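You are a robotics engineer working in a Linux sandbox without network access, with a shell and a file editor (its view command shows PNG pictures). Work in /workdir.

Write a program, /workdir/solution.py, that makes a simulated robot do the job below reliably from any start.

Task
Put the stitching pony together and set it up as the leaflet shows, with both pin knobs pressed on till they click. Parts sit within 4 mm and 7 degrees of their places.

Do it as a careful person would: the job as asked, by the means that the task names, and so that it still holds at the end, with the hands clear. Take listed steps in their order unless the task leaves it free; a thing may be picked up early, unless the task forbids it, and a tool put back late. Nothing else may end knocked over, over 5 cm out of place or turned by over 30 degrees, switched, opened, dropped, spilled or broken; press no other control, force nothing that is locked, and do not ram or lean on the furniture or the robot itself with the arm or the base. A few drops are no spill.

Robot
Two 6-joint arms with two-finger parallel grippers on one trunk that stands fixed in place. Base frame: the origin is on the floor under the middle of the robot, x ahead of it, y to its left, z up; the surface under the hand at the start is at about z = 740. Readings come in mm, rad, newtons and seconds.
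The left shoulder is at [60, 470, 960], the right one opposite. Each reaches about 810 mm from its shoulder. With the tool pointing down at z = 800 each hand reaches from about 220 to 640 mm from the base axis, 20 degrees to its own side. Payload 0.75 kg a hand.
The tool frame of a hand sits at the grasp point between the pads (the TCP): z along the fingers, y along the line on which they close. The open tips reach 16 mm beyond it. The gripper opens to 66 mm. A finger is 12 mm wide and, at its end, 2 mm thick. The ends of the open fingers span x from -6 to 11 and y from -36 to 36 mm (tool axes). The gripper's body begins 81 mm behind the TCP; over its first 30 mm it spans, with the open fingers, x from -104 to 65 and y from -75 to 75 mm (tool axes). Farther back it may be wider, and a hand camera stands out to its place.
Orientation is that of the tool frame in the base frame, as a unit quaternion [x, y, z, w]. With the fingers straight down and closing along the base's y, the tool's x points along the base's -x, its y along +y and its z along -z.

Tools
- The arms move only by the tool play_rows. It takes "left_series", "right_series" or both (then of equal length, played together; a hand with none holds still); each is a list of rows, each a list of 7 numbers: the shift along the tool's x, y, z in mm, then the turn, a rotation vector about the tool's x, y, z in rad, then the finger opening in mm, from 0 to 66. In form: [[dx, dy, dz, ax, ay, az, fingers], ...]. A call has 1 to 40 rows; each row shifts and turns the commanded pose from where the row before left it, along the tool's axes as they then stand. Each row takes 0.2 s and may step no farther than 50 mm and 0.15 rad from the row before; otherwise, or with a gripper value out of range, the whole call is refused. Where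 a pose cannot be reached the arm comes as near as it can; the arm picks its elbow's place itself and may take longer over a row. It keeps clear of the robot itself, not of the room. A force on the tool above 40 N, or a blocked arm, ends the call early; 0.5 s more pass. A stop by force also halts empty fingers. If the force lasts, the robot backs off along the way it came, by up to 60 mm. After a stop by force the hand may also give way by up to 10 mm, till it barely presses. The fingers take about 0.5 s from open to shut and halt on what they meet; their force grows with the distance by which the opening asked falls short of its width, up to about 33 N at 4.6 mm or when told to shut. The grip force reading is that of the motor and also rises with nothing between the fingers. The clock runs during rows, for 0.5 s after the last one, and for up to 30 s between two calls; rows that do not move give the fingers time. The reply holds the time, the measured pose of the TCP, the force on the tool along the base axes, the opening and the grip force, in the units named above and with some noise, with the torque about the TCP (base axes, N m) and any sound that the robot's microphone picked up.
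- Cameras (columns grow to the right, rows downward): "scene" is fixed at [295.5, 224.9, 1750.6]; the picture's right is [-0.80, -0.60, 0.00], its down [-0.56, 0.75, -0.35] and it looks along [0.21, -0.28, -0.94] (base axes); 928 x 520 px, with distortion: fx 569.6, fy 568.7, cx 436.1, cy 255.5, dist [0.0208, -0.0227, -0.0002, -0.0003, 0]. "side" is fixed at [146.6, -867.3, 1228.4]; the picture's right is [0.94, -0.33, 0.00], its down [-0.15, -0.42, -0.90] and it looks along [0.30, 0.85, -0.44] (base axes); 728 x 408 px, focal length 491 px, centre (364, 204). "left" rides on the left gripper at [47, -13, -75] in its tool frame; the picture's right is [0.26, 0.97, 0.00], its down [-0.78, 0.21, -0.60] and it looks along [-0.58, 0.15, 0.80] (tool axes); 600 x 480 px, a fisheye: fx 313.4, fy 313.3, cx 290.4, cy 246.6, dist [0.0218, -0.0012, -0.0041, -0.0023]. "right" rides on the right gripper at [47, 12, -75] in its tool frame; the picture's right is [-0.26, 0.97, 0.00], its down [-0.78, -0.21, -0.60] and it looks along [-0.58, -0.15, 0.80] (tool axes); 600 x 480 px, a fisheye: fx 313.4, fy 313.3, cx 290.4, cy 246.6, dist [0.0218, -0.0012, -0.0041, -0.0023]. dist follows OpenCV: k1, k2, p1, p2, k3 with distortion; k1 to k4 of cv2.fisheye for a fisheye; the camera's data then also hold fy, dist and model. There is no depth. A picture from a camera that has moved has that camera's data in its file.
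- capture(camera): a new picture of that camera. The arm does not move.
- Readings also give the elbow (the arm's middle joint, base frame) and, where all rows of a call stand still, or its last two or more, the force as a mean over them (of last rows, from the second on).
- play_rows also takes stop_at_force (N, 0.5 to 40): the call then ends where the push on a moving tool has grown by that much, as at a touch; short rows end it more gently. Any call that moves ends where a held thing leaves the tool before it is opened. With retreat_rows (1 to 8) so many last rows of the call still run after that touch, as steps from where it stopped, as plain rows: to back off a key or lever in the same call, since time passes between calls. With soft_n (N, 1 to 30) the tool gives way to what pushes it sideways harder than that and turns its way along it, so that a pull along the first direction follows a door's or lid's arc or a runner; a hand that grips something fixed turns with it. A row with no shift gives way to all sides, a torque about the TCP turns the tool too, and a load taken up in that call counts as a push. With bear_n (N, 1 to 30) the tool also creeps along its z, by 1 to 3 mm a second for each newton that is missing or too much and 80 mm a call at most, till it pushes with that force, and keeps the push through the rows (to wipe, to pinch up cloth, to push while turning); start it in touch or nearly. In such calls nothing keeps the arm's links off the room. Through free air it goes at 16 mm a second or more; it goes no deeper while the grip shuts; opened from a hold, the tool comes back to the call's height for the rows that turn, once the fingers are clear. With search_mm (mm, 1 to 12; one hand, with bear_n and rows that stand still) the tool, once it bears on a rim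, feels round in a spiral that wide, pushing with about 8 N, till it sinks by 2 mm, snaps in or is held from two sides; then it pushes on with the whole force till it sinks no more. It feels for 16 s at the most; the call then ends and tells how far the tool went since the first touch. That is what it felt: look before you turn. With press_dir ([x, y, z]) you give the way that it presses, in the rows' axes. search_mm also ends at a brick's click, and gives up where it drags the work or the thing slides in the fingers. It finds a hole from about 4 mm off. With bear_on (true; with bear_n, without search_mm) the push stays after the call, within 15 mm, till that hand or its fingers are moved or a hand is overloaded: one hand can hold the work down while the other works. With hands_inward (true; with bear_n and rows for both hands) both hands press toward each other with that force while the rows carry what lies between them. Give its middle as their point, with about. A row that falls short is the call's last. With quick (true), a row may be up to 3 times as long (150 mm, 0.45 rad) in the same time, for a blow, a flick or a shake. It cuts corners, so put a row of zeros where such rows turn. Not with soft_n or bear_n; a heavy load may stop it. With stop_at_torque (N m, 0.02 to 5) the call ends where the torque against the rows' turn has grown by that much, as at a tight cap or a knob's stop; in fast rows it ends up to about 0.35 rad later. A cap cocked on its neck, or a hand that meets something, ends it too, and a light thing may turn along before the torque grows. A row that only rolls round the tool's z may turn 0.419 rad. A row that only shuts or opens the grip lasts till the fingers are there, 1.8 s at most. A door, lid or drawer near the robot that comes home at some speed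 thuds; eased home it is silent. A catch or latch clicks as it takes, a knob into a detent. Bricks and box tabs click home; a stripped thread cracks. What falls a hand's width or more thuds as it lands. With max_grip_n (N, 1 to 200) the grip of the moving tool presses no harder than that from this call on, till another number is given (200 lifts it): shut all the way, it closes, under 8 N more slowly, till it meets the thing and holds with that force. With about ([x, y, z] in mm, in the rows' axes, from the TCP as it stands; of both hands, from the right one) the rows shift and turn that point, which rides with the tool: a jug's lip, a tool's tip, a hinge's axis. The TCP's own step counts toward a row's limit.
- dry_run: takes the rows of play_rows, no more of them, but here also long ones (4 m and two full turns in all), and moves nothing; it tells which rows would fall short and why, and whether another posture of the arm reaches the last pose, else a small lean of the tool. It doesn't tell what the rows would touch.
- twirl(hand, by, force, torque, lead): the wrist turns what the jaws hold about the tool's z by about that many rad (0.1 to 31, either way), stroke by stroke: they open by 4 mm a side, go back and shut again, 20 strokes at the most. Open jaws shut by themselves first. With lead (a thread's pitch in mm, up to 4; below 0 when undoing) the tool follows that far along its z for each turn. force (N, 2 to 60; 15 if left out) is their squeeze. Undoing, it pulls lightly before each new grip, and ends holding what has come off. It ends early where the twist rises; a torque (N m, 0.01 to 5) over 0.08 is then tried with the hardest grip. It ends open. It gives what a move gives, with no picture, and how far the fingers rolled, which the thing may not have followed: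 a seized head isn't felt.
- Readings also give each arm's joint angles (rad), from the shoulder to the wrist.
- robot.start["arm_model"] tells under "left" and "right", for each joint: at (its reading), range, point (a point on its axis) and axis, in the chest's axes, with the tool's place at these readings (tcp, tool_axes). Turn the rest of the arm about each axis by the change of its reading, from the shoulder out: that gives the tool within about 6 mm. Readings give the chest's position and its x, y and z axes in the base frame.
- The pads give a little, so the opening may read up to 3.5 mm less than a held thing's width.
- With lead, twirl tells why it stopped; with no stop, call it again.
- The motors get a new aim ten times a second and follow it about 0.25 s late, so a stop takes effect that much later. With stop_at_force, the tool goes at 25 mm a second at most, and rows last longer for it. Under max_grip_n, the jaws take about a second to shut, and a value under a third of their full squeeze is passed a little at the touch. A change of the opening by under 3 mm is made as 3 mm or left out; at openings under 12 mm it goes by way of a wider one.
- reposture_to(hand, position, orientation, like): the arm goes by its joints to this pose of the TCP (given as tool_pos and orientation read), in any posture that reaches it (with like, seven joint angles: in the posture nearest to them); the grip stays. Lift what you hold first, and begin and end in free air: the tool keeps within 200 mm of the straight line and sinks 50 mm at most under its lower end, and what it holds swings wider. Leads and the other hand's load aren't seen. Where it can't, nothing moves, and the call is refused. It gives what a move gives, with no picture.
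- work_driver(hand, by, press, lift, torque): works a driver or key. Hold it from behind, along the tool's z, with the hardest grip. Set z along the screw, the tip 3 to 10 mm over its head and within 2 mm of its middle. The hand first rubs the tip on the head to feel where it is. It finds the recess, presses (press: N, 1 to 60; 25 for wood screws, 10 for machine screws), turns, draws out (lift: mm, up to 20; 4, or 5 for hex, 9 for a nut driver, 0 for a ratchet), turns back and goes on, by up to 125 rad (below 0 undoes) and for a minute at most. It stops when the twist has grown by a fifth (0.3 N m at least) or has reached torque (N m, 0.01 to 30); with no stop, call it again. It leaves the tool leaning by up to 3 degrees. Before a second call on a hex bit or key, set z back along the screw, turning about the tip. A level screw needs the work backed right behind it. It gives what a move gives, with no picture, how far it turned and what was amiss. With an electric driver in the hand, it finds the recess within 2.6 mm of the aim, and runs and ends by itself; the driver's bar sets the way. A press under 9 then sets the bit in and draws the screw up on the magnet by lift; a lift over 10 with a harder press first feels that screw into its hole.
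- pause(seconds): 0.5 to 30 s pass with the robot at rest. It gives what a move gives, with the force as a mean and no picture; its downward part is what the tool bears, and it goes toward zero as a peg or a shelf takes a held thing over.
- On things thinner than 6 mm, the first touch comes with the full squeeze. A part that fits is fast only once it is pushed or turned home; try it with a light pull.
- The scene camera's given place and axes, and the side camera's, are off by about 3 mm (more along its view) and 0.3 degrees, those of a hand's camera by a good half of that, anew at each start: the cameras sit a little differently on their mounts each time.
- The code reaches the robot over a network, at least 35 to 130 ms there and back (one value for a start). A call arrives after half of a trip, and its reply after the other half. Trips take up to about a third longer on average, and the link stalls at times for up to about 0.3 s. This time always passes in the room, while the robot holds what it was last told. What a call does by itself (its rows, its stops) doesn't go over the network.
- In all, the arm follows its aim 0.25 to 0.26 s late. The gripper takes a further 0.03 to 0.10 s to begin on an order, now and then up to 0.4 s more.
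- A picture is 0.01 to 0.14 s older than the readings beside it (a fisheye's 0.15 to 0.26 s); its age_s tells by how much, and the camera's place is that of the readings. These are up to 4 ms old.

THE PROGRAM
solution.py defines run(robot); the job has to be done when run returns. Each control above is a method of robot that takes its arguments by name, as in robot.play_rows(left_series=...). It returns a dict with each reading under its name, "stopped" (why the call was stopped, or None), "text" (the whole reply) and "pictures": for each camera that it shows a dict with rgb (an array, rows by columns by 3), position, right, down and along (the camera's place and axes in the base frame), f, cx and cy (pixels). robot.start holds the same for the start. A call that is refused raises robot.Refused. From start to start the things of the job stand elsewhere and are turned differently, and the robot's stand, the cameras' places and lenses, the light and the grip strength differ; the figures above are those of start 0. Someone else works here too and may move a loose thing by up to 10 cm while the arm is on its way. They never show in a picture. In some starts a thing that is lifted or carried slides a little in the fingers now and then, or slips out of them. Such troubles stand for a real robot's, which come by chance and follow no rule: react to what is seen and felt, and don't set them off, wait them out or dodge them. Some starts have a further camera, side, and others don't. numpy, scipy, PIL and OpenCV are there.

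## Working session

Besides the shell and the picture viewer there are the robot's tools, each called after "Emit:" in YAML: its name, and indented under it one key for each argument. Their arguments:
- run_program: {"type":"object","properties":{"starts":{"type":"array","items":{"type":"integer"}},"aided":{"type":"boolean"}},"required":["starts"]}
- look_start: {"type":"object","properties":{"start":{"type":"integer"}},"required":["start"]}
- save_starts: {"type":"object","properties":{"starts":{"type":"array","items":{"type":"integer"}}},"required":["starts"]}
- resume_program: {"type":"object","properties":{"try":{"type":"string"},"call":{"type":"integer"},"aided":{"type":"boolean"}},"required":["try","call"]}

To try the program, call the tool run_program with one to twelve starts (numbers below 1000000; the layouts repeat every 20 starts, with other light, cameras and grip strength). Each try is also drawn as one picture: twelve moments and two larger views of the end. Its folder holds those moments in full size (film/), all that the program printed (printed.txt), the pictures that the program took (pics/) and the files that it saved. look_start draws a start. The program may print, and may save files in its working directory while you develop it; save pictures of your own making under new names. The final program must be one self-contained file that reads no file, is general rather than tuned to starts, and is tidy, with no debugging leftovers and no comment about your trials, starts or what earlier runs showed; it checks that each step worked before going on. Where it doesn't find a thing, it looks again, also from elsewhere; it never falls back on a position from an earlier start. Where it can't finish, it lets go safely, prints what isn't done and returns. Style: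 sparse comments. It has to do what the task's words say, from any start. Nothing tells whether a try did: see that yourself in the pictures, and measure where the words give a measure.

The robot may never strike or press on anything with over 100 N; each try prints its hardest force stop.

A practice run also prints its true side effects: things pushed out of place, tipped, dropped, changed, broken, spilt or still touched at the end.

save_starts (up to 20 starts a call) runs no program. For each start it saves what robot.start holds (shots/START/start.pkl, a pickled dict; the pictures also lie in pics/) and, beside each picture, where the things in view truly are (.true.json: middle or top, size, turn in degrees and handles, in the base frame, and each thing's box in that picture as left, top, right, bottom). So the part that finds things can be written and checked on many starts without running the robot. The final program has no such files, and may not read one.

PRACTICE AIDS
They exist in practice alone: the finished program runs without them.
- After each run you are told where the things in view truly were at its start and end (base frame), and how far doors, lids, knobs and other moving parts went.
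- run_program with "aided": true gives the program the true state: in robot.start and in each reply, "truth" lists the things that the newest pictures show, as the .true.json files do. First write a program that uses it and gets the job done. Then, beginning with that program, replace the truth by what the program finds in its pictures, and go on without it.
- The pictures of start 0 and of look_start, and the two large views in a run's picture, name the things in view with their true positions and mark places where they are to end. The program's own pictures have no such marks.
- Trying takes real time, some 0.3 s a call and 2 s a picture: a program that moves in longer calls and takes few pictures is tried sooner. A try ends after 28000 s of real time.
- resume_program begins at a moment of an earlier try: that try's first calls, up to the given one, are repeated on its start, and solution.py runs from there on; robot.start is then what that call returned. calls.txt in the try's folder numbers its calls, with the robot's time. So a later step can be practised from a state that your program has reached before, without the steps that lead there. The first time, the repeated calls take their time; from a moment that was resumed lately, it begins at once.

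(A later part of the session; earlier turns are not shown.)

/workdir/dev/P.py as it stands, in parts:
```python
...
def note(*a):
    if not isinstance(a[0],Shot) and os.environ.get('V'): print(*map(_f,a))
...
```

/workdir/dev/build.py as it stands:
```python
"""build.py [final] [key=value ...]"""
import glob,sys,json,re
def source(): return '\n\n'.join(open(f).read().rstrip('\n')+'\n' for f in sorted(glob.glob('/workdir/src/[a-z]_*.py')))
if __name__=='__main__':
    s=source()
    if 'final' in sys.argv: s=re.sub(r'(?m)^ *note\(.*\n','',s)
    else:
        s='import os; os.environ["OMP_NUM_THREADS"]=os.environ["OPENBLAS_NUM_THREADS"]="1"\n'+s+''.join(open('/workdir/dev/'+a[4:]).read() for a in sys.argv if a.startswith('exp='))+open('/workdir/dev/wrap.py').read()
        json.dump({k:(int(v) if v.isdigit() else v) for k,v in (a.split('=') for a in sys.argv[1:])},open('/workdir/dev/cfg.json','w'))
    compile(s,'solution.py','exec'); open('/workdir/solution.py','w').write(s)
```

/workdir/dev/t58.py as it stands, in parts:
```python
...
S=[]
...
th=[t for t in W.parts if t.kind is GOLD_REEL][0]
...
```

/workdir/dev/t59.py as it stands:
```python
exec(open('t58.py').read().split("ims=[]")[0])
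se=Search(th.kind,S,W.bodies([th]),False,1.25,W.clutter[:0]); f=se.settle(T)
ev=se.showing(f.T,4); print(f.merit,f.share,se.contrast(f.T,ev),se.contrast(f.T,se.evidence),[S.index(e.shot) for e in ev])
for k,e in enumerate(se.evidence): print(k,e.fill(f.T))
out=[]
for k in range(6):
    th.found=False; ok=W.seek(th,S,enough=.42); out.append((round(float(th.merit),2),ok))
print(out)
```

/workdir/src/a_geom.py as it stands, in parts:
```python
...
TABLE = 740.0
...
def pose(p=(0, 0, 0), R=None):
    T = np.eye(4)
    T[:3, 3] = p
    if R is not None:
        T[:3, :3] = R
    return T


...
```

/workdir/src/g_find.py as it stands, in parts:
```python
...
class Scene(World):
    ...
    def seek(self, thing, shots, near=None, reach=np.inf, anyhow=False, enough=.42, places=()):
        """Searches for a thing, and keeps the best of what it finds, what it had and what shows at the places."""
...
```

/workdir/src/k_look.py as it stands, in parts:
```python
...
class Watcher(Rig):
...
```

```bash
cd /workdir/dev; cp /tmp/src_bak15/e_fit.py ../src/e_fit.py; diff -r /tmp/src_bak15 ../src; python3 t59.py 2>&1 | tail -1; cat >> t59.py <<'EOF'
th.lead=(.1,np.zeros(3))
for k in range(3): th.found=False; W.seek(th,S,enough=.55)
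print(th.lead)
for k in range(4):
    th.found=False; print(W.seek(th,S[:2],th.lead[1],140,True,.3),th.merit,th.middle)
EOF
python3 t59.py 2>&1 | tail -5
```

```text
diff -r /tmp/src_bak15/a_geom.py ../src/a_geom.py
6a7
> import contextlib
diff -r /tmp/src_bak15/c_robot.py ../src/c_robot.py
70c70
<     """How far the hand is from where the robot holds it off its own trunk."""
---
>     """How far the hand is from where the robot holds it off its own trunk, and from getting behind the shoulders."""
75c75
<     return np.minimum(ledge.min(-1), post)
---
>     return np.minimum(np.minimum(ledge, P[..., 0] - HAND_BALLS[:, 3]).min(-1), post)
diff -r /tmp/src_bak15/f_world.py ../src/f_world.py
120c120
<         self.nudged = 0
---
>         self.nudged, self.lead = 0, (.1, np.array([480, 0, TABLE]))
144c144
<             self.found, self.upset, self.searches, self.shunned = False, True, 0, []
---
>             self.found, self.upset, self.searches, self.shunned, self.lead = False, True, 0, [], (.1, self.middle)
diff -r /tmp/src_bak15/g_find.py ../src/g_find.py
209a210,211
>         elif thing.merit > thing.lead[0]:
>             thing.lead = thing.merit, apply(best.T, thing.shape.middle)
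diff -r /tmp/src_bak15/k_look.py ../src/k_look.py
155,156c155,157
<         """Searches for a thing in its seats and round where it last was, and then all over the table."""
<         scene, last, heading = self.scene, thing.middle, thing.pose[:3, 0]
---
>         """Searches for a thing in its seats, round where it last was or seemed to show, and then all over the table."""
>         scene, heading = self.scene, thing.pose[:3, 0] * thing.upset
>         last = thing.middle if thing.upset and thing.searches % 2 == 0 else thing.lead[1]
diff -r /tmp/src_bak15/l_handle.py ../src/l_handle.py
364c364,365
<                     arm.glide(Ts[k], still=1)
---
>                     with contextlib.suppress(Trouble):
>                         arm.glide(Ts[k], still=1)
[(0.37, False), (0.37, False), (0.39, False), (0.02, False), (0.37, False), (0.38, False)]
(np.float64(0.42352540979599634), array([ 578.92, -347.72,  764.74]))
True 0.7198874811196988 [ 579.04 -348.48  764.50]
True 0.7492803884335272 [ 579.04 -348.39  764.50]
True 0.7425342288272938 [ 579.03 -348.37  764.50]
True 0.7241313429804829 [ 579.04 -348.40  764.50]
```

```bash
cd /workdir/dev; cat > exp_unseen.py <<'EOF'


import os as _o
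_START = int(_o.getcwd().split('start')[-1])
_survey = Watcher.survey
def _survey2(self):
    ok = _survey(self)
    note('PLAN SURVEY', [(t.kind.name, t.merit) for t in self.scene.things if not t.found or 0 < t.merit < .65])
    if ok and _START >= 2000:
        rng = np.random.default_rng(_START)
        for k in rng.choice(np.arange(1, 19), 2, replace=False):
            t = self.scene.things[k]
            note('PLAN FORGET', t.kind.name, t.middle, t.pose[:3, 0])
            for u in [t] + [o for o in self.scene.things if o.parent is t]:
                u.T, u.parent, u.found, u.lead = pose(), None, False, (.1, np.array([480, 0, TABLE]))
    return ok
Watcher.survey = _survey2
EOF
python3 build.py calls=36 exp=exp_unseen.py; python3 - <<'EOF'
import numpy as np
N='base rack tray bar jaw jaw spacer cover cover blue gold needle wax wedge washer knob knob pin pin'.split()
for s in range(2000,2030): print(s,[N[k] for k in np.random.default_rng(s).choice(np.arange(1,19),2,replace=False)],end='; ')
EOF
```

```text
2000 ['needle', 'jaw']; 2001 ['cover', 'rack']; 2002 ['knob', 'knob']; 2003 ['washer', 'spacer']; 2004 ['wax', 'wedge']; 2005 ['spacer', 'wedge']; 2006 ['bar', 'knob']; 2007 ['washer', 'cover']; 2008 ['wax', 'pin']; 2009 ['jaw', 'knob']; 2010 ['washer', 'jaw']; 2011 ['wedge', 'washer']; 2012 ['jaw', 'knob']; 2013 ['blue', 'jaw']; 2014 ['cover', 'pin']; 2015 ['gold', 'washer']; 2016 ['jaw', 'pin']; 2017 ['pin', 'cover']; 2018 ['blue', 'spacer']; 2019 ['bar', 'spacer']; 2020 ['rack', 'blue']; 2021 ['washer', 'wedge']; 2022 ['wedge', 'jaw']; 2023 ['tray', 'blue']; 2024 ['wedge', 'jaw']; 2025 ['cover', 'pin']; 2026 ['jaw', 'knob']; 2027 ['rack', 'needle']; 2028 ['cover', 'gold']; 2029 ['knob', 'jaw']; 
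```

Emit:
run_program:
  starts: [221,2001,2002,2008,2013,2015,2023,2019]

```text
start 221: the program ran to its end; ended at 175 s after 59 calls; force stops 0; side effects: none; picture: runs/062_start221/film.png
truly, at the start (base frame, mm): stitching pony base middle [485.0, 5.0, 761.0], turned -90.0 degrees; spacer block middle [273.0, 44.0, 781.0], turned -3.0 degrees; pony jaw middle [257.0, 176.0, 754.0], turned 90.0 degrees; leather jaw cover middle [615.0, -276.0, 751.0], turned 101.0 degrees; pony jaw middle [663.0, 229.0, 749.0], turned -118.0 degrees; leather jaw cover middle [586.0, -133.0, 751.0], turned -118.0 degrees; draw bar middle [301.0, -146.0, 747.0], turned -75.0 degrees; leather washer middle [583.0, 32.0, 757.0], turned -40.0 degrees; wedge middle [391.0, 155.0, 768.0], turned 68.0 degrees; reel pin middle [330.0, 162.0, 785.0], turned -90.0 degrees; thread reel middle [576.0, -351.0, 764.0], turned -3.0 degrees; reel pin middle [330.0, 116.0, 785.0], turned -90.0 degrees; thread reel middle [536.0, -242.0, 764.0], turned 95.0 degrees; needle case middle [282.0, 298.0, 771.0], turned -78.0 degrees; beeswax block middle [392.0, 112.0, 752.0], turned 177.0 degrees; pin knob middle [517.0, -294.0, 749.0], turned 77.0 degrees
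truly, at the end (base frame, mm): stitching pony base middle [485.0, 5.0, 761.0], turned -90.0 degrees; spacer block middle [273.0, 44.0, 781.0], turned -3.0 degrees; pony jaw middle [257.0, 176.0, 754.0], turned 90.0 degrees; leather jaw cover middle [615.0, -276.0, 751.0], turned 101.0 degrees; pony jaw middle [628.0, 262.0, 749.0], turned -98.0 degrees; leather jaw cover middle [586.0, -133.0, 751.0], turned -118.0 degrees; draw bar middle [301.0, -146.0, 747.0], turned -75.0 degrees; leather washer middle [583.0, 32.0, 757.0], turned -40.0 degrees; wedge middle [391.0, 155.0, 768.0], turned 68.0 degrees; reel pin middle [330.0, 162.0, 785.0], turned -90.0 degrees; thread reel middle [576.0, -351.0, 764.0], turned -3.0 degrees; reel pin middle [330.0, 116.0, 785.0], turned -90.0 degrees; thread reel middle [536.0, -242.0, 764.0], turned 95.0 degrees; needle case middle [282.0, 298.0, 771.0], turned -78.0 degrees; beeswax block middle [392.0, 112.0, 752.0], turned 177.0 degrees; pin knob middle [517.0, -294.0, 749.0], turned 77.0 degrees

start 2001: the program ran to its end; ended at 214 s after 72 calls; force stops 0; side effects: none; picture: runs/062_start2001/film.png
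truly, at the start (base frame, mm): stitching pony base middle [485.0, 5.0, 761.0], turned -90.0 degrees; spacer block middle [273.0, 44.0, 781.0], turned -3.0 degrees; pony jaw middle [257.0, 176.0, 754.0], turned 90.0 degrees; leather jaw cover middle [615.0, -276.0, 751.0], turned 101.0 degrees; pony jaw middle [663.0, 229.0, 749.0], turned -118.0 degrees; leather jaw cover middle [586.0, -133.0, 751.0], turned -119.0 degrees; draw bar middle [301.0, -147.0, 747.0], turned -75.0 degrees; leather washer middle [583.0, 32.0, 757.0], turned -40.0 degrees; wedge middle [392.0, 155.0, 768.0], turned 68.0 degrees; reel pin middle [330.0, 162.0, 785.0], turned -90.0 degrees; thread reel middle [576.0, -351.0, 764.0], turned -3.0 degrees; reel pin middle [330.0, 116.0, 785.0], turned -90.0 degrees; thread reel middle [536.0, -242.0, 764.0], turned 95.0 degrees; needle case middle [282.0, 298.0, 771.0], turned -78.0 degrees; beeswax block middle [392.0, 111.0, 752.0], turned 177.0 degrees; pin knob middle [517.0, -294.0, 749.0], turned 77.0 degrees
truly, at the end (base frame, mm): stitching pony base middle [485.0, 5.0, 761.0], turned -90.0 degrees; spacer block middle [273.0, 44.0, 781.0], turned -3.0 degrees; pony jaw middle [257.0, 176.0, 754.0], turned 90.0 degrees; leather jaw cover middle [615.0, -276.0, 751.0], turned 101.0 degrees; pony jaw middle [679.0, 219.0, 749.0], turned -145.0 degrees; leather jaw cover middle [586.0, -133.0, 751.0], turned -119.0 degrees; draw bar middle [301.0, -147.0, 747.0], turned -75.0 degrees; leather washer middle [583.0, 32.0, 757.0], turned -40.0 degrees; wedge middle [392.0, 155.0, 768.0], turned 68.0 degrees; reel pin middle [330.0, 162.0, 785.0], turned -90.0 degrees; thread reel middle [576.0, -351.0, 764.0], turned -3.0 degrees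; reel pin middle [330.0, 116.0, 785.0], turned -90.0 degrees; thread reel middle [536.0, -242.0, 764.0], turned 95.0 degrees; needle case middle [282.0, 298.0, 771.0], turned -78.0 degrees; beeswax block middle [392.0, 111.0, 752.0], turned 177.0 degrees; pin knob middle [517.0, -294.0, 749.0], turned 77.0 degrees

start 2002: the program ran to its end; ended at 192 s after 92 calls; force stops 0; side effects: none; picture: runs/062_start2002/film.png
truly, at the start (base frame, mm): stitching pony base middle [542.0, 8.0, 761.0], turned -89.0 degrees; spacer block middle [549.0, 401.0, 755.0], turned -166.0 degrees; pony jaw middle [361.0, 327.0, 754.0], turned 113.0 degrees; leather jaw cover middle [582.0, -357.0, 751.0], turned -42.0 degrees; pony jaw middle [690.0, 343.0, 754.0], turned -1.0 degrees; leather jaw cover middle [662.0, -198.0, 751.0], turned 93.0 degrees; draw bar middle [362.0, -133.0, 747.0], turned -94.0 degrees; leather washer middle [312.0, 55.0, 757.0], turned 134.0 degrees; wedge middle [350.0, -10.0, 768.0], turned -4.0 degrees; reel pin middle [380.0, 212.0, 785.0], turned -90.0 degrees; thread reel middle [442.0, -204.0, 764.0], turned 96.0 degrees; reel pin middle [380.0, 166.0, 785.0], turned -90.0 degrees; thread reel middle [568.0, -231.0, 764.0], turned -111.0 degrees; needle case middle [292.0, -132.0, 771.0], turned -150.0 degrees; beeswax block middle [311.0, -55.0, 752.0], turned -86.0 degrees; pin knob middle [443.0, 53.0, 749.0], turned 149.0 degrees
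truly, at the end (base frame, mm): stitching pony base middle [542.0, 8.0, 761.0], turned -89.0 degrees; spacer block middle [520.0, 490.0, 755.0], turned 103.0 degrees; pony jaw middle [361.0, 327.0, 754.0], turned 113.0 degrees; leather jaw cover middle [582.0, -357.0, 751.0], turned -42.0 degrees; pony jaw middle [690.0, 343.0, 754.0], turned -1.0 degrees; leather jaw cover middle [662.0, -198.0, 751.0], turned 93.0 degrees; draw bar middle [362.0, -133.0, 747.0], turned -94.0 degrees; leather washer middle [312.0, 55.0, 757.0], turned 134.0 degrees; wedge middle [350.0, -10.0, 768.0], turned -4.0 degrees; reel pin middle [380.0, 212.0, 785.0], turned -90.0 degrees; thread reel middle [442.0, -204.0, 764.0], turned 96.0 degrees; reel pin middle [380.0, 166.0, 785.0], turned -90.0 degrees; thread reel middle [568.0, -231.0, 764.0], turned -111.0 degrees; needle case middle [292.0, -132.0, 771.0], turned -150.0 degrees; beeswax block middle [311.0, -55.0, 752.0], turned -86.0 degrees; pin knob middle [443.0, 53.0, 749.0], turned 149.0 degrees

start 2008: the program ran to its end; ended at 285 s after 124 calls; force stops 0; side effects: none; picture: runs/062_start2008/film.png
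truly, at the start (base frame, mm): stitching pony base middle [485.0, 5.0, 761.0], turned -90.0 degrees; spacer block middle [317.0, 230.0, 781.0], turned -42.0 degrees; pony jaw middle [609.0, 139.0, 758.0], turned 92.0 degrees; leather jaw cover middle [392.0, 14.0, 751.0], turned -1.0 degrees; pony jaw middle [510.0, 330.0, 758.0], turned -90.0 degrees; leather jaw cover middle [681.0, -269.0, 751.0], turned -110.0 degrees; draw bar middle [297.0, -153.0, 747.0], turned -112.0 degrees; leather washer middle [387.0, -60.0, 757.0], turned 21.0 degrees; wedge middle [634.0, -93.0, 768.0], turned -40.0 degrees; reel pin middle [303.0, 133.0, 785.0], turned -87.0 degrees; thread reel middle [526.0, -251.0, 764.0], turned -174.0 degrees; reel pin middle [306.0, 87.0, 785.0], turned -87.0 degrees; thread reel middle [403.0, -283.0, 764.0], turned -154.0 degrees; needle case middle [584.0, -8.0, 771.0], turned 163.0 degrees; beeswax block middle [529.0, -327.0, 752.0], turned -172.0 degrees; pin knob middle [607.0, -165.0, 749.0], turned 135.0 degrees
truly, at the end (base frame, mm): stitching pony base middle [485.0, 5.0, 761.0], turned -90.0 degrees; spacer block middle [317.0, 230.0, 781.0], turned -42.0 degrees; pony jaw middle [609.0, 139.0, 758.0], turned 92.0 degrees; leather jaw cover middle [392.0, 14.0, 751.0], turned -1.0 degrees; pony jaw middle [510.0, 330.0, 758.0], turned -90.0 degrees; leather jaw cover middle [681.0, -269.0, 751.0], turned -110.0 degrees; draw bar middle [297.0, -153.0, 747.0], turned -112.0 degrees; leather washer middle [387.0, -60.0, 757.0], turned 21.0 degrees; wedge middle [634.0, -93.0, 768.0], turned -40.0 degrees; reel pin middle [303.0, 133.0, 785.0], turned -87.0 degrees; thread reel middle [526.0, -251.0, 764.0], turned -174.0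 degrees; reel pin middle [306.0, 87.0, 785.0], turned -87.0 degrees; thread reel middle [403.0, -283.0, 764.0], turned -154.0 degrees; needle case middle [508.0, -191.0, 771.0], turned 73.0 degrees; beeswax block middle [529.0, -327.0, 752.0], turned -172.0 degrees; pin knob middle [607.0, -165.0, 749.0], turned 135.0 degrees

start 2013: the program ran to its end; ended at 225 s after 95 calls; force stops 0; side effects: none; picture: runs/062_start2013/film.png
truly, at the start (base frame, mm): stitching pony base middle [485.0, 205.0, 761.0], turned -90.0 degrees; spacer block middle [336.0, 433.0, 781.0], turned -141.0 degrees; pony jaw middle [354.0, 531.0, 754.0], turned 36.0 degrees; leather jaw cover middle [609.0, 98.0, 751.0], turned -87.0 degrees; pony jaw middle [680.0, 149.0, 800.0], turned 169.0 degrees; leather jaw cover middle [605.0, -128.0, 751.0], turned 39.0 degrees; draw bar middle [336.0, -31.0, 747.0], turned 44.0 degrees; leather washer middle [594.0, -42.0, 757.0], turned 121.0 degrees; wedge middle [386.0, 304.0, 768.0], turned -81.0 degrees; reel pin middle [309.0, 329.0, 785.0], turned -92.0 degrees; thread reel middle [482.0, -102.0, 764.0], turned -77.0 degrees; reel pin middle [307.0, 283.0, 785.0], turned -92.0 degrees; thread reel middle [592.0, 296.0, 764.0], turned 83.0 degrees; needle case middle [570.0, 150.0, 771.0], turned -10.0 degrees; beeswax block middle [481.0, -39.0, 752.0], turned -60.0 degrees; pin knob middle [550.0, -174.0, 749.0], turned 43.0 degrees
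truly, at the end (base frame, mm): stitching pony base middle [485.0, 205.0, 761.0], turned -90.0 degrees; spacer block middle [336.0, 433.0, 781.0], turned -141.0 degrees; pony jaw middle [354.0, 531.0, 754.0], turned 36.0 degrees; leather jaw cover middle [397.0, 122.0, 751.0], turned -173.0 degrees; pony jaw middle [680.0, 149.0, 800.0], turned 169.0 degrees; leather jaw cover middle [605.0, -128.0, 751.0], turned 39.0 degrees; draw bar middle [336.0, -31.0, 747.0], turned 44.0 degrees; leather washer middle [594.0, -42.0, 757.0], turned 121.0 degrees; wedge middle [386.0, 304.0, 768.0], turned -81.0 degrees; reel pin middle [309.0, 329.0, 785.0], turned -92.0 degrees; thread reel middle [482.0, -102.0, 764.0], turned -77.0 degrees; reel pin middle [307.0, 283.0, 785.0], turned -92.0 degrees; thread reel middle [592.0, 296.0, 764.0], turned 83.0 degrees; needle case middle [570.0, 150.0, 771.0], turned -10.0 degrees; beeswax block middle [481.0, -39.0, 752.0], turned -60.0 degrees; pin knob middle [550.0, -174.0, 749.0], turned 43.0 degrees

start 2015: the program ran to its end; ended at 271 s after 128 calls; force stops 0; side effects: none; picture: runs/062_start2015/film.png
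truly, at the start (base frame, mm): stitching pony base middle [554.0, -9.0, 761.0], turned 88.0 degrees; spacer block middle [451.0, 86.0, 781.0], turned 168.0 degrees; pony jaw middle [427.0, 231.0, 767.0], turned 180.0 degrees; leather jaw cover middle [519.0, -229.0, 751.0], turned 66.0 degrees; pony jaw middle [468.0, 286.0, 754.0], turned -170.0 degrees; leather jaw cover middle [453.0, -40.0, 751.0], turned 175.0 degrees; draw bar middle [352.0, -312.0, 747.0], turned 70.0 degrees; leather washer middle [311.0, -89.0, 757.0], turned 9.0 degrees; wedge middle [436.0, -314.0, 768.0], turned -94.0 degrees; reel pin middle [368.0, 115.0, 785.0], turned -84.0 degrees; thread reel middle [377.0, -154.0, 764.0], turned -19.0 degrees; reel pin middle [373.0, 69.0, 785.0], turned -84.0 degrees; thread reel middle [751.0, -304.0, 764.0], turned 157.0 degrees; needle case middle [302.0, 182.0, 771.0], turned -159.0 degrees; beeswax block middle [509.0, -306.0, 752.0], turned -46.0 degrees; pin knob middle [647.0, -156.0, 749.0], turned -9.0 degrees
truly, at the end (base frame, mm): stitching pony base middle [554.0, -9.0, 761.0], turned 88.0 degrees; spacer block middle [446.0, -180.0, 762.0], turned 16.0 degrees; pony jaw middle [427.0, 231.0, 767.0], turned -180.0 degrees; leather jaw cover middle [519.0, -229.0, 751.0], turned 66.0 degrees; pony jaw middle [468.0, 286.0, 754.0], turned -170.0 degrees; leather jaw cover middle [453.0, -40.0, 751.0], turned 175.0 degrees; draw bar middle [352.0, -312.0, 747.0], turned 70.0 degrees; leather washer middle [311.0, -89.0, 757.0], turned 9.0 degrees; wedge middle [436.0, -314.0, 768.0], turned -94.0 degrees; reel pin middle [368.0, 115.0, 785.0], turned -84.0 degrees; thread reel middle [377.0, -154.0, 764.0], turned -19.0 degrees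; reel pin middle [373.0, 69.0, 785.0], turned -84.0 degrees; thread reel middle [751.0, -304.0, 764.0], turned 157.0 degrees; needle case middle [302.0, 182.0, 771.0], turned -159.0 degrees; beeswax block middle [509.0, -306.0, 752.0], turned -46.0 degrees; pin knob middle [647.0, -156.0, 749.0], turned -9.0 degrees

start 2023: the program ran to its end; ended at 413 s after 180 calls; force stops 0; side effects: none; picture: runs/062_start2023/film.png
truly, at the start (base frame, mm): stitching pony base middle [494.0, -2.0, 761.0], turned -91.0 degrees; spacer block middle [335.0, -43.0, 781.0], turned 111.0 degrees; pony jaw middle [286.0, 252.0, 754.0], turned 57.0 degrees; leather jaw cover middle [341.0, -306.0, 751.0], turned -76.0 degrees; pony jaw middle [519.0, 336.0, 754.0], turned -4.0 degrees; leather jaw cover middle [648.0, -322.0, 751.0], turned 136.0 degrees; draw bar middle [308.0, -166.0, 747.0], turned -90.0 degrees; leather washer middle [401.0, 60.0, 757.0], turned 155.0 degrees; wedge middle [614.0, -73.0, 768.0], turned 65.0 degrees; reel pin middle [314.0, 169.0, 785.0], turned -87.0 degrees; thread reel middle [527.0, -284.0, 764.0], turned -12.0 degrees; reel pin middle [316.0, 123.0, 785.0], turned -87.0 degrees; thread reel middle [579.0, -219.0, 764.0], turned 62.0 degrees; needle case middle [408.0, -55.0, 771.0], turned 162.0 degrees; beeswax block middle [595.0, -152.0, 752.0], turned 1.0 degrees; pin knob middle [362.0, -252.0, 749.0], turned 179.0 degrees
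truly, at the end (base frame, mm): stitching pony base middle [494.0, -2.0, 761.0], turned -91.0 degrees; spacer block middle [372.0, -122.0, 781.0], turned 71.0 degrees; pony jaw middle [286.0, 252.0, 754.0], turned 57.0 degrees; leather jaw cover middle [341.0, -306.0, 751.0], turned -76.0 degrees; pony jaw middle [519.0, 336.0, 754.0], turned -4.0 degrees; leather jaw cover middle [648.0, -322.0, 751.0], turned 136.0 degrees; draw bar middle [308.0, -166.0, 747.0], turned -90.0 degrees; leather washer middle [401.0, 60.0, 757.0], turned 155.0 degrees; wedge middle [614.0, -73.0, 768.0], turned 65.0 degrees; reel pin middle [314.0, 169.0, 785.0], turned -87.0 degrees; thread reel middle [527.0, -284.0, 764.0], turned -12.0 degrees; reel pin middle [316.0, 123.0, 785.0], turned -87.0 degrees; thread reel middle [579.0, -219.0, 764.0], turned 62.0 degrees; needle case middle [408.0, -55.0, 771.0], turned 162.0 degrees; beeswax block middle [595.0, -152.0, 752.0], turned 1.0 degrees; pin knob middle [362.0, -252.0, 749.0], turned 179.0 degrees

start 2019: the program ran to its end; ended at 214 s after 94 calls; force stops 0; side effects: none; picture: runs/062_start2019/film.png
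truly, at the start (base frame, mm): stitching pony base middle [488.0, 68.0, 761.0], turned -90.0 degrees; spacer block middle [460.0, 452.0, 755.0], turned 60.0 degrees; pony jaw middle [464.0, 323.0, 831.0], turned -95.0 degrees; leather jaw cover middle [389.0, -131.0, 751.0], turned -91.0 degrees; pony jaw middle [642.0, 249.0, 802.0], turned -170.0 degrees; leather jaw cover middle [505.0, -172.0, 751.0], turned -56.0 degrees; draw bar middle [305.0, -74.0, 747.0], turned 86.0 degrees; leather washer middle [285.0, 264.0, 757.0], turned 65.0 degrees; wedge middle [278.0, 338.0, 768.0], turned 106.0 degrees; reel pin middle [322.0, 203.0, 785.0], turned -88.0 degrees; thread reel middle [567.0, -331.0, 764.0], turned -11.0 degrees; reel pin middle [323.0, 157.0, 785.0], turned -88.0 degrees; thread reel middle [689.0, -170.0, 764.0], turned -66.0 degrees; needle case middle [617.0, 160.0, 771.0], turned 17.0 degrees; beeswax block middle [599.0, -124.0, 752.0], turned 133.0 degrees; pin knob middle [379.0, -47.0, 749.0], turned 37.0 degrees
truly, at the end (base frame, mm): stitching pony base middle [488.0, 68.0, 761.0], turned -90.0 degrees; spacer block middle [451.0, 490.0, 755.0], turned 91.0 degrees; pony jaw middle [464.0, 323.0, 831.0], turned -95.0 degrees; leather jaw cover middle [389.0, -131.0, 751.0], turned -91.0 degrees; pony jaw middle [642.0, 249.0, 802.0], turned -170.0 degrees; leather jaw cover middle [505.0, -172.0, 751.0], turned -56.0 degrees; draw bar middle [305.0, -74.0, 747.0], turned 86.0 degrees; leather washer middle [285.0, 264.0, 757.0], turned 65.0 degrees; wedge middle [278.0, 338.0, 768.0], turned 106.0 degrees; reel pin middle [322.0, 203.0, 785.0], turned -88.0 degrees; thread reel middle [567.0, -331.0, 764.0], turned -11.0 degrees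; reel pin middle [323.0, 157.0, 785.0], turned -88.0 degrees; thread reel middle [689.0, -170.0, 764.0], turned -66.0 degrees; needle case middle [617.0, 160.0, 771.0], turned 17.0 degrees; beeswax block middle [599.0, -124.0, 752.0], turned 133.0 degrees; pin knob middle [379.0, -47.0, 749.0], turned 37.0 degrees
```

```bash
cd /workdir; for d in runs/062_*; do echo $d; grep -E "TROUBLE|MISSING|FOUND|HINT|TOUR|PLAN|STAGE|CRASH|TEXT" $d/log.txt | cut -c1-170; done
```

```text
runs/062_start2001
34/14 PLAN SURVEY ((gold reel 0.55))
34/14 PLAN FORGET cover [615.4 -274.2 751.3] [0.2 -1.0 0.0]
34/14 PLAN FORGET rack [479.5 257.2 751.8] [1.0 0.0 -0.0]
38/18 HINT rack True 0.92 [479.5 257.1 752.0]
46/21 FOUND rack True 0.87 [479.8 257.1 752.0] [-0.0 0.0 1.0]
50/23 HINT cover True 0.42 [559.4 -128.8 822.0]
58/26 FOUND cover True 0.91 [615.0 -274.0 751.3] [-0.0 0.0 1.0]
runs/062_start2002
34/14 PLAN SURVEY ()
34/14 PLAN FORGET knob [422.0 -94.5 749.0] [0.6 0.8 0.0]
34/14 PLAN FORGET knob [447.4 50.7 749.0] [-0.7 -0.7 -0.0]
38/18 HINT knob True 0.77 [447.2 50.7 749.7]
46/21 FOUND knob True 0.90 [447.5 50.5 749.0] [-0.0 0.0 1.0]
50/23 HINT knob True 0.72 [422.0 -94.5 749.0]
58/26 FOUND knob True 0.91 [421.9 -94.5 749.0] [0.0 0.0 1.0]
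58/26 PLAN spacer (left) 4.25 grasp [-11.2 0.0 67.4] [0.8 -0.0 -0.6] 43.80 0
runs/062_start2008
34/14 PLAN SURVEY ()
34/14 PLAN FORGET beeswax [533.4 -326.3 751.7] [-1.0 -0.1 -0.0]
34/14 PLAN FORGET reel pin [305.8 133.6 785.7] [0.1 -1.0 -0.0]
38/18 HINT beeswax True 0.83 [533.3 -326.0 751.7]
46/21 FOUND beeswax True 0.82 [533.2 -326.5 751.7] [-0.0 0.0 1.0]
50/23 HINT reel pin False 0.21 [480.0 0.0 760.0]
58/26 TOUR reel pin 0.08
90/40 FOUND reel pin True 0.41 [826.2 477.1 746.2] [0.5 0.9 -0.0]
90/40 STAGE needle case (right right) 10.12 [366.2 -205.1 740.0]
runs/062_start2013
34/14 PLAN SURVEY ()
34/14 PLAN FORGET blue reel [591.5 296.7 764.5] [0.2 -1.0 0.0]
34/14 PLAN FORGET jaw [352.5 531.7 753.9] [0.0 0.0 1.0]
38/18 HINT jaw True 0.91 [352.5 531.6 753.9]
46/21 FOUND jaw True 0.85 [352.4 531.2 753.9] [1.0 -0.0 0.0]
50/23 HINT blue reel True 0.85 [591.4 296.8 764.5]
58/26 FOUND blue reel True 0.81 [591.4 296.8 764.5] [0.0 -0.0 1.0]
58/26 STAGE cover (left left) 10.77 [346.3 67.7 740.0]
runs/062_start2015
34/14 PLAN SURVEY ()
34/14 PLAN FORGET gold reel [377.0 -153.6 764.5] [1.0 -0.2 0.0]
34/14 PLAN FORGET washer [311.0 -88.6 756.8] [-1.0 -0.2 0.0]
38/18 HINT gold reel True 0.73 [377.1 -152.5 764.5]
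46/21 FOUND gold reel True 0.76 [377.0 -153.8 764.5] [0.0 -0.0 1.0]
50/23 HINT washer True 0.51 [550.1 -29.3 794.0]
58/26 TOUR washer 0.25
90/40 FOUND washer True 0.83 [311.0 -88.6 756.8] [0.0 -0.0 1.0]
90/40 PLAN spacer (right) 4.30 grasp [-0.0 -14.2 69.0] [0.0 0.7 -0.7] 31.00 0
runs/062_start2019
34/14 PLAN SURVEY ()
34/14 PLAN FORGET draw bar [305.5 -73.7 747.0] [0.1 1.0 -0.0]
34/14 PLAN FORGET spacer [460.1 452.7 755.5] [-0.0 0.0 -1.0]
38/18 HINT draw bar True 0.91 [305.2 -73.5 747.0]
46/21 FOUND draw bar True 0.91 [305.4 -73.9 747.0] [-0.0 -0.0 1.0]
50/23 HINT spacer True 0.91 [459.9 452.7 755.5]
58/26 FOUND spacer True 0.90 [460.4 452.4 755.5] [-1.0 0.0 0.0]
58/26 PLAN spacer (left) 4.15 grasp [-11.2 0.0 48.0] [0.7 -0.0 -0.7] 43.80 0
runs/062_start2023
34/14 PLAN SURVEY ()
34/14 PLAN FORGET pin tray [316.4 98.0 752.1] [0.1 -1.0 -0.0]
34/14 PLAN FORGET blue reel [578.1 -218.1 764.5] [-1.0 -0.2 0.0]
38/18 HINT pin tray True 0.87 [316.4 97.9 752.0]
46/21 FOUND pin tray True 0.81 [316.5 97.8 752.0] [-0.0 -0.0 1.0]
50/23 HINT blue reel True 0.83 [578.1 -217.4 764.5]
58/26 FOUND blue reel True 0.80 [577.9 -217.8 764.5] [-0.0 0.0 1.0]
62/28 HINT reel pin True 0.33 [616.3 51.9 822.9]
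70/31 TOUR reel pin 0.21
102/45 FOUND reel pin True 0.36 [311.9 169.6 786.8] [0.1 0.1 -1.0]
104/47 HINT reel pin False 0.28 [480.0 0.0 760.0]
112/50 TOUR reel pin 0.12
144/64 FOUND reel pin False 0.21 [0.0 0.0 38.6] [0.0 0.0 1.0]
144/64 PLAN spacer (right) 4.04 grasp [3.9 -0.0 49.6] [-0.4 0.0 -0.9] 43.80 0
runs/062_start221
34/14 PLAN SURVEY ((gold reel 0.06))
38/18 HINT gold reel True 0.67 [578.3 -348.8 764.5]
46/21 FOUND gold reel True 0.82 [578.4 -349.0 764.5] [0.0 -0.0 1.0]
```

```bash
cd /workdir; ls; ls dev | tail -50; wc -l src/*.py; ls runs | tail -10
```

```text
__pycache__
dev
pics
runs
shots
solution.py
src
start0
v
t38.py
t39.py
t4.py
t40.py
t41.py
t42.py
t43.py
t44.py
t45.py
t46.py
t47.py
t48.py
t49.py
t5.py
t50.py
t51.py
t52.py
t53.py
t54.py
t55.py
t56.py
t57.py
t58.py
t59.py
t6.py
t7.py
t8.py
t9.py
w0.pkl
w1.pkl
w10.pkl
w11.pkl
w12.pkl
w13.pkl
w14.pkl
w15.pkl
w16.pkl
w17.pkl
w18.pkl
w19.pkl
w2.pkl
w3.pkl
w4.pkl
w5.pkl
w6.pkl
w7.pkl
w8.pkl
w9.pkl
wrap.py
zoom.py
   322 src/a_geom.py
   178 src/b_parts.py
   103 src/c_robot.py
   151 src/d_view.py
   189 src/e_fit.py
   341 src/f_world.py
   274 src/g_find.py
   199 src/h_arm.py
   258 src/i_plan.py
   170 src/j_route.py
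   181 src/k_look.py
   365 src/l_handle.py
   364 src/z_main.py
  3095 total
060_start221
061_start221
062_start2001
062_start2002
062_start2008
062_start2013
062_start2015
062_start2019
062_start2023
062_start221
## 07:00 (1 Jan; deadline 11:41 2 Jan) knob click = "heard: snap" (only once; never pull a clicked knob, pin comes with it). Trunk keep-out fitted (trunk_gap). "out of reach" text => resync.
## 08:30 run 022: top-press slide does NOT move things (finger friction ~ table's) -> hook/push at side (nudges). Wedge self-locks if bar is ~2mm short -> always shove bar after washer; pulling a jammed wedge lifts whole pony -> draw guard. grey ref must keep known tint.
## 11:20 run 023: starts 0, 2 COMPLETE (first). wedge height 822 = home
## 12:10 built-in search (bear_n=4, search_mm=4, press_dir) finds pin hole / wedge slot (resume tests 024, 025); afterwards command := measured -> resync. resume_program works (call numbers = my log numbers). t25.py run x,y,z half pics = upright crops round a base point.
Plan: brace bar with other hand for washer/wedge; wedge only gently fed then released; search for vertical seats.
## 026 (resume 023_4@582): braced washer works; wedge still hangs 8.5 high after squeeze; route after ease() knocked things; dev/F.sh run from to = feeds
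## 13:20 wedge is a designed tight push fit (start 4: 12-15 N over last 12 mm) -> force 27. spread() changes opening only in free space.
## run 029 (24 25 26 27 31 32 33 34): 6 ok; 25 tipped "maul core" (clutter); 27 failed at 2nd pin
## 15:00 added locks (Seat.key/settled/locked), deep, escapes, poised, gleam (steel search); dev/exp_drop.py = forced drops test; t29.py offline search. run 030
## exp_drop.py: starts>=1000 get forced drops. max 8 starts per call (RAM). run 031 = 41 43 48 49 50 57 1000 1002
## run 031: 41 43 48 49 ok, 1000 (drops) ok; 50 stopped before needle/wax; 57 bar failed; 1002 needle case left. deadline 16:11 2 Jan
```

```bash
cd /workdir; grep -n "TRAY_PINS" -r src; grep -n "def find_again" -A90 src/*.py | head -200
```

```text
src/b_parts.py:122:TRAY_PINS = (pose((-72, 0, 7)), pose((-26, 0, 7)))
src/g_find.py:253:        for pin, hole in zip(self.parts[-2:], TRAY_PINS):
src/k_look.py:154:    def find_again(self, thing):
src/k_look.py-155-        """Searches for a thing in its seats, round where it last was or seemed to show, and then all over the table."""
src/k_look.py-156-        scene, heading = self.scene, thing.pose[:3, 0] * thing.upset
src/k_look.py-157-        last = thing.middle if thing.upset and thing.searches % 2 == 0 else thing.lead[1]
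src/k_look.py-158-        places = [seat.place() for seat in self.seats if seat.kind is thing.kind and not seat.thing and thing.upset]
src/k_look.py-159-        self.park()
src/k_look.py-160-        shots = [self.shoot(name) for name in self.fixed_cameras]
src/k_look.py-161-        hint = scene.seek(thing, shots, last, 140, True, .3, places) or scene.seek(thing, shots, anyhow=True, enough=.45)
src/k_look.py-162-        spot, thing.found, sight = thing.middle if hint else np.r_[last[:2], TABLE + 20], False, None
src/k_look.py-163-        note('HINT', thing.kind.name, hint, thing.merit, spot)
src/k_look.py-164-        for arm in self.nearest(spot)[:1] * 2 + self.nearest(spot)[1:]:
src/k_look.py-165-            self.park(self.other(arm))
src/k_look.py-166-            unknown = [(UNKNOWN, pose(np.r_[spot[:2], TABLE]))]
src/k_look.py-167-            if self.peer(arm, spot + grid((-25, 25), (-25, 25), 0), keep_off=unknown, across=sight, far=1.3):
src/k_look.py-168-                shots.append(self.shoot(arm.hand))
src/k_look.py-169-                self.look(arm.hand, [scene.base] * scene.base.found, shots[-1])
src/k_look.py-170-                sight = unit(spot - shots[-1].pose[:3, 3])
src/k_look.py-171-        thing.found = hint
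src/k_look.py-172-        if not scene.seek(thing, shots, spot, 140, True, .5, places):
src/k_look.py-173-            note('TOUR', thing.kind.name, thing.merit)
src/k_look.py-174-            shots += self.tour(20)
src/k_look.py-175-            any(scene.seek(thing, shots, *how) for how in (
src/k_look.py-176-                (None, np.inf, False, .62), (last, 140, True, .42), (None, np.inf, True, .55), (last, 220, True, .33),
src/k_look.py-177-                (None, np.inf, True, .4)))
src/k_look.py-178-        if thing.found and thing.kind.fixture and thing.pose[:3, 0] @ heading < -.5:
src/k_look.py-179-            thing.put(thing.pose @ thing.kind.about_middle(rz(np.pi)), None, 3, 2)
src/k_look.py-180-        note('FOUND', thing.kind.name, thing.found, thing.merit, thing.middle, thing.pose[2, :3])
src/k_look.py-181-        thing.searches += 1
```

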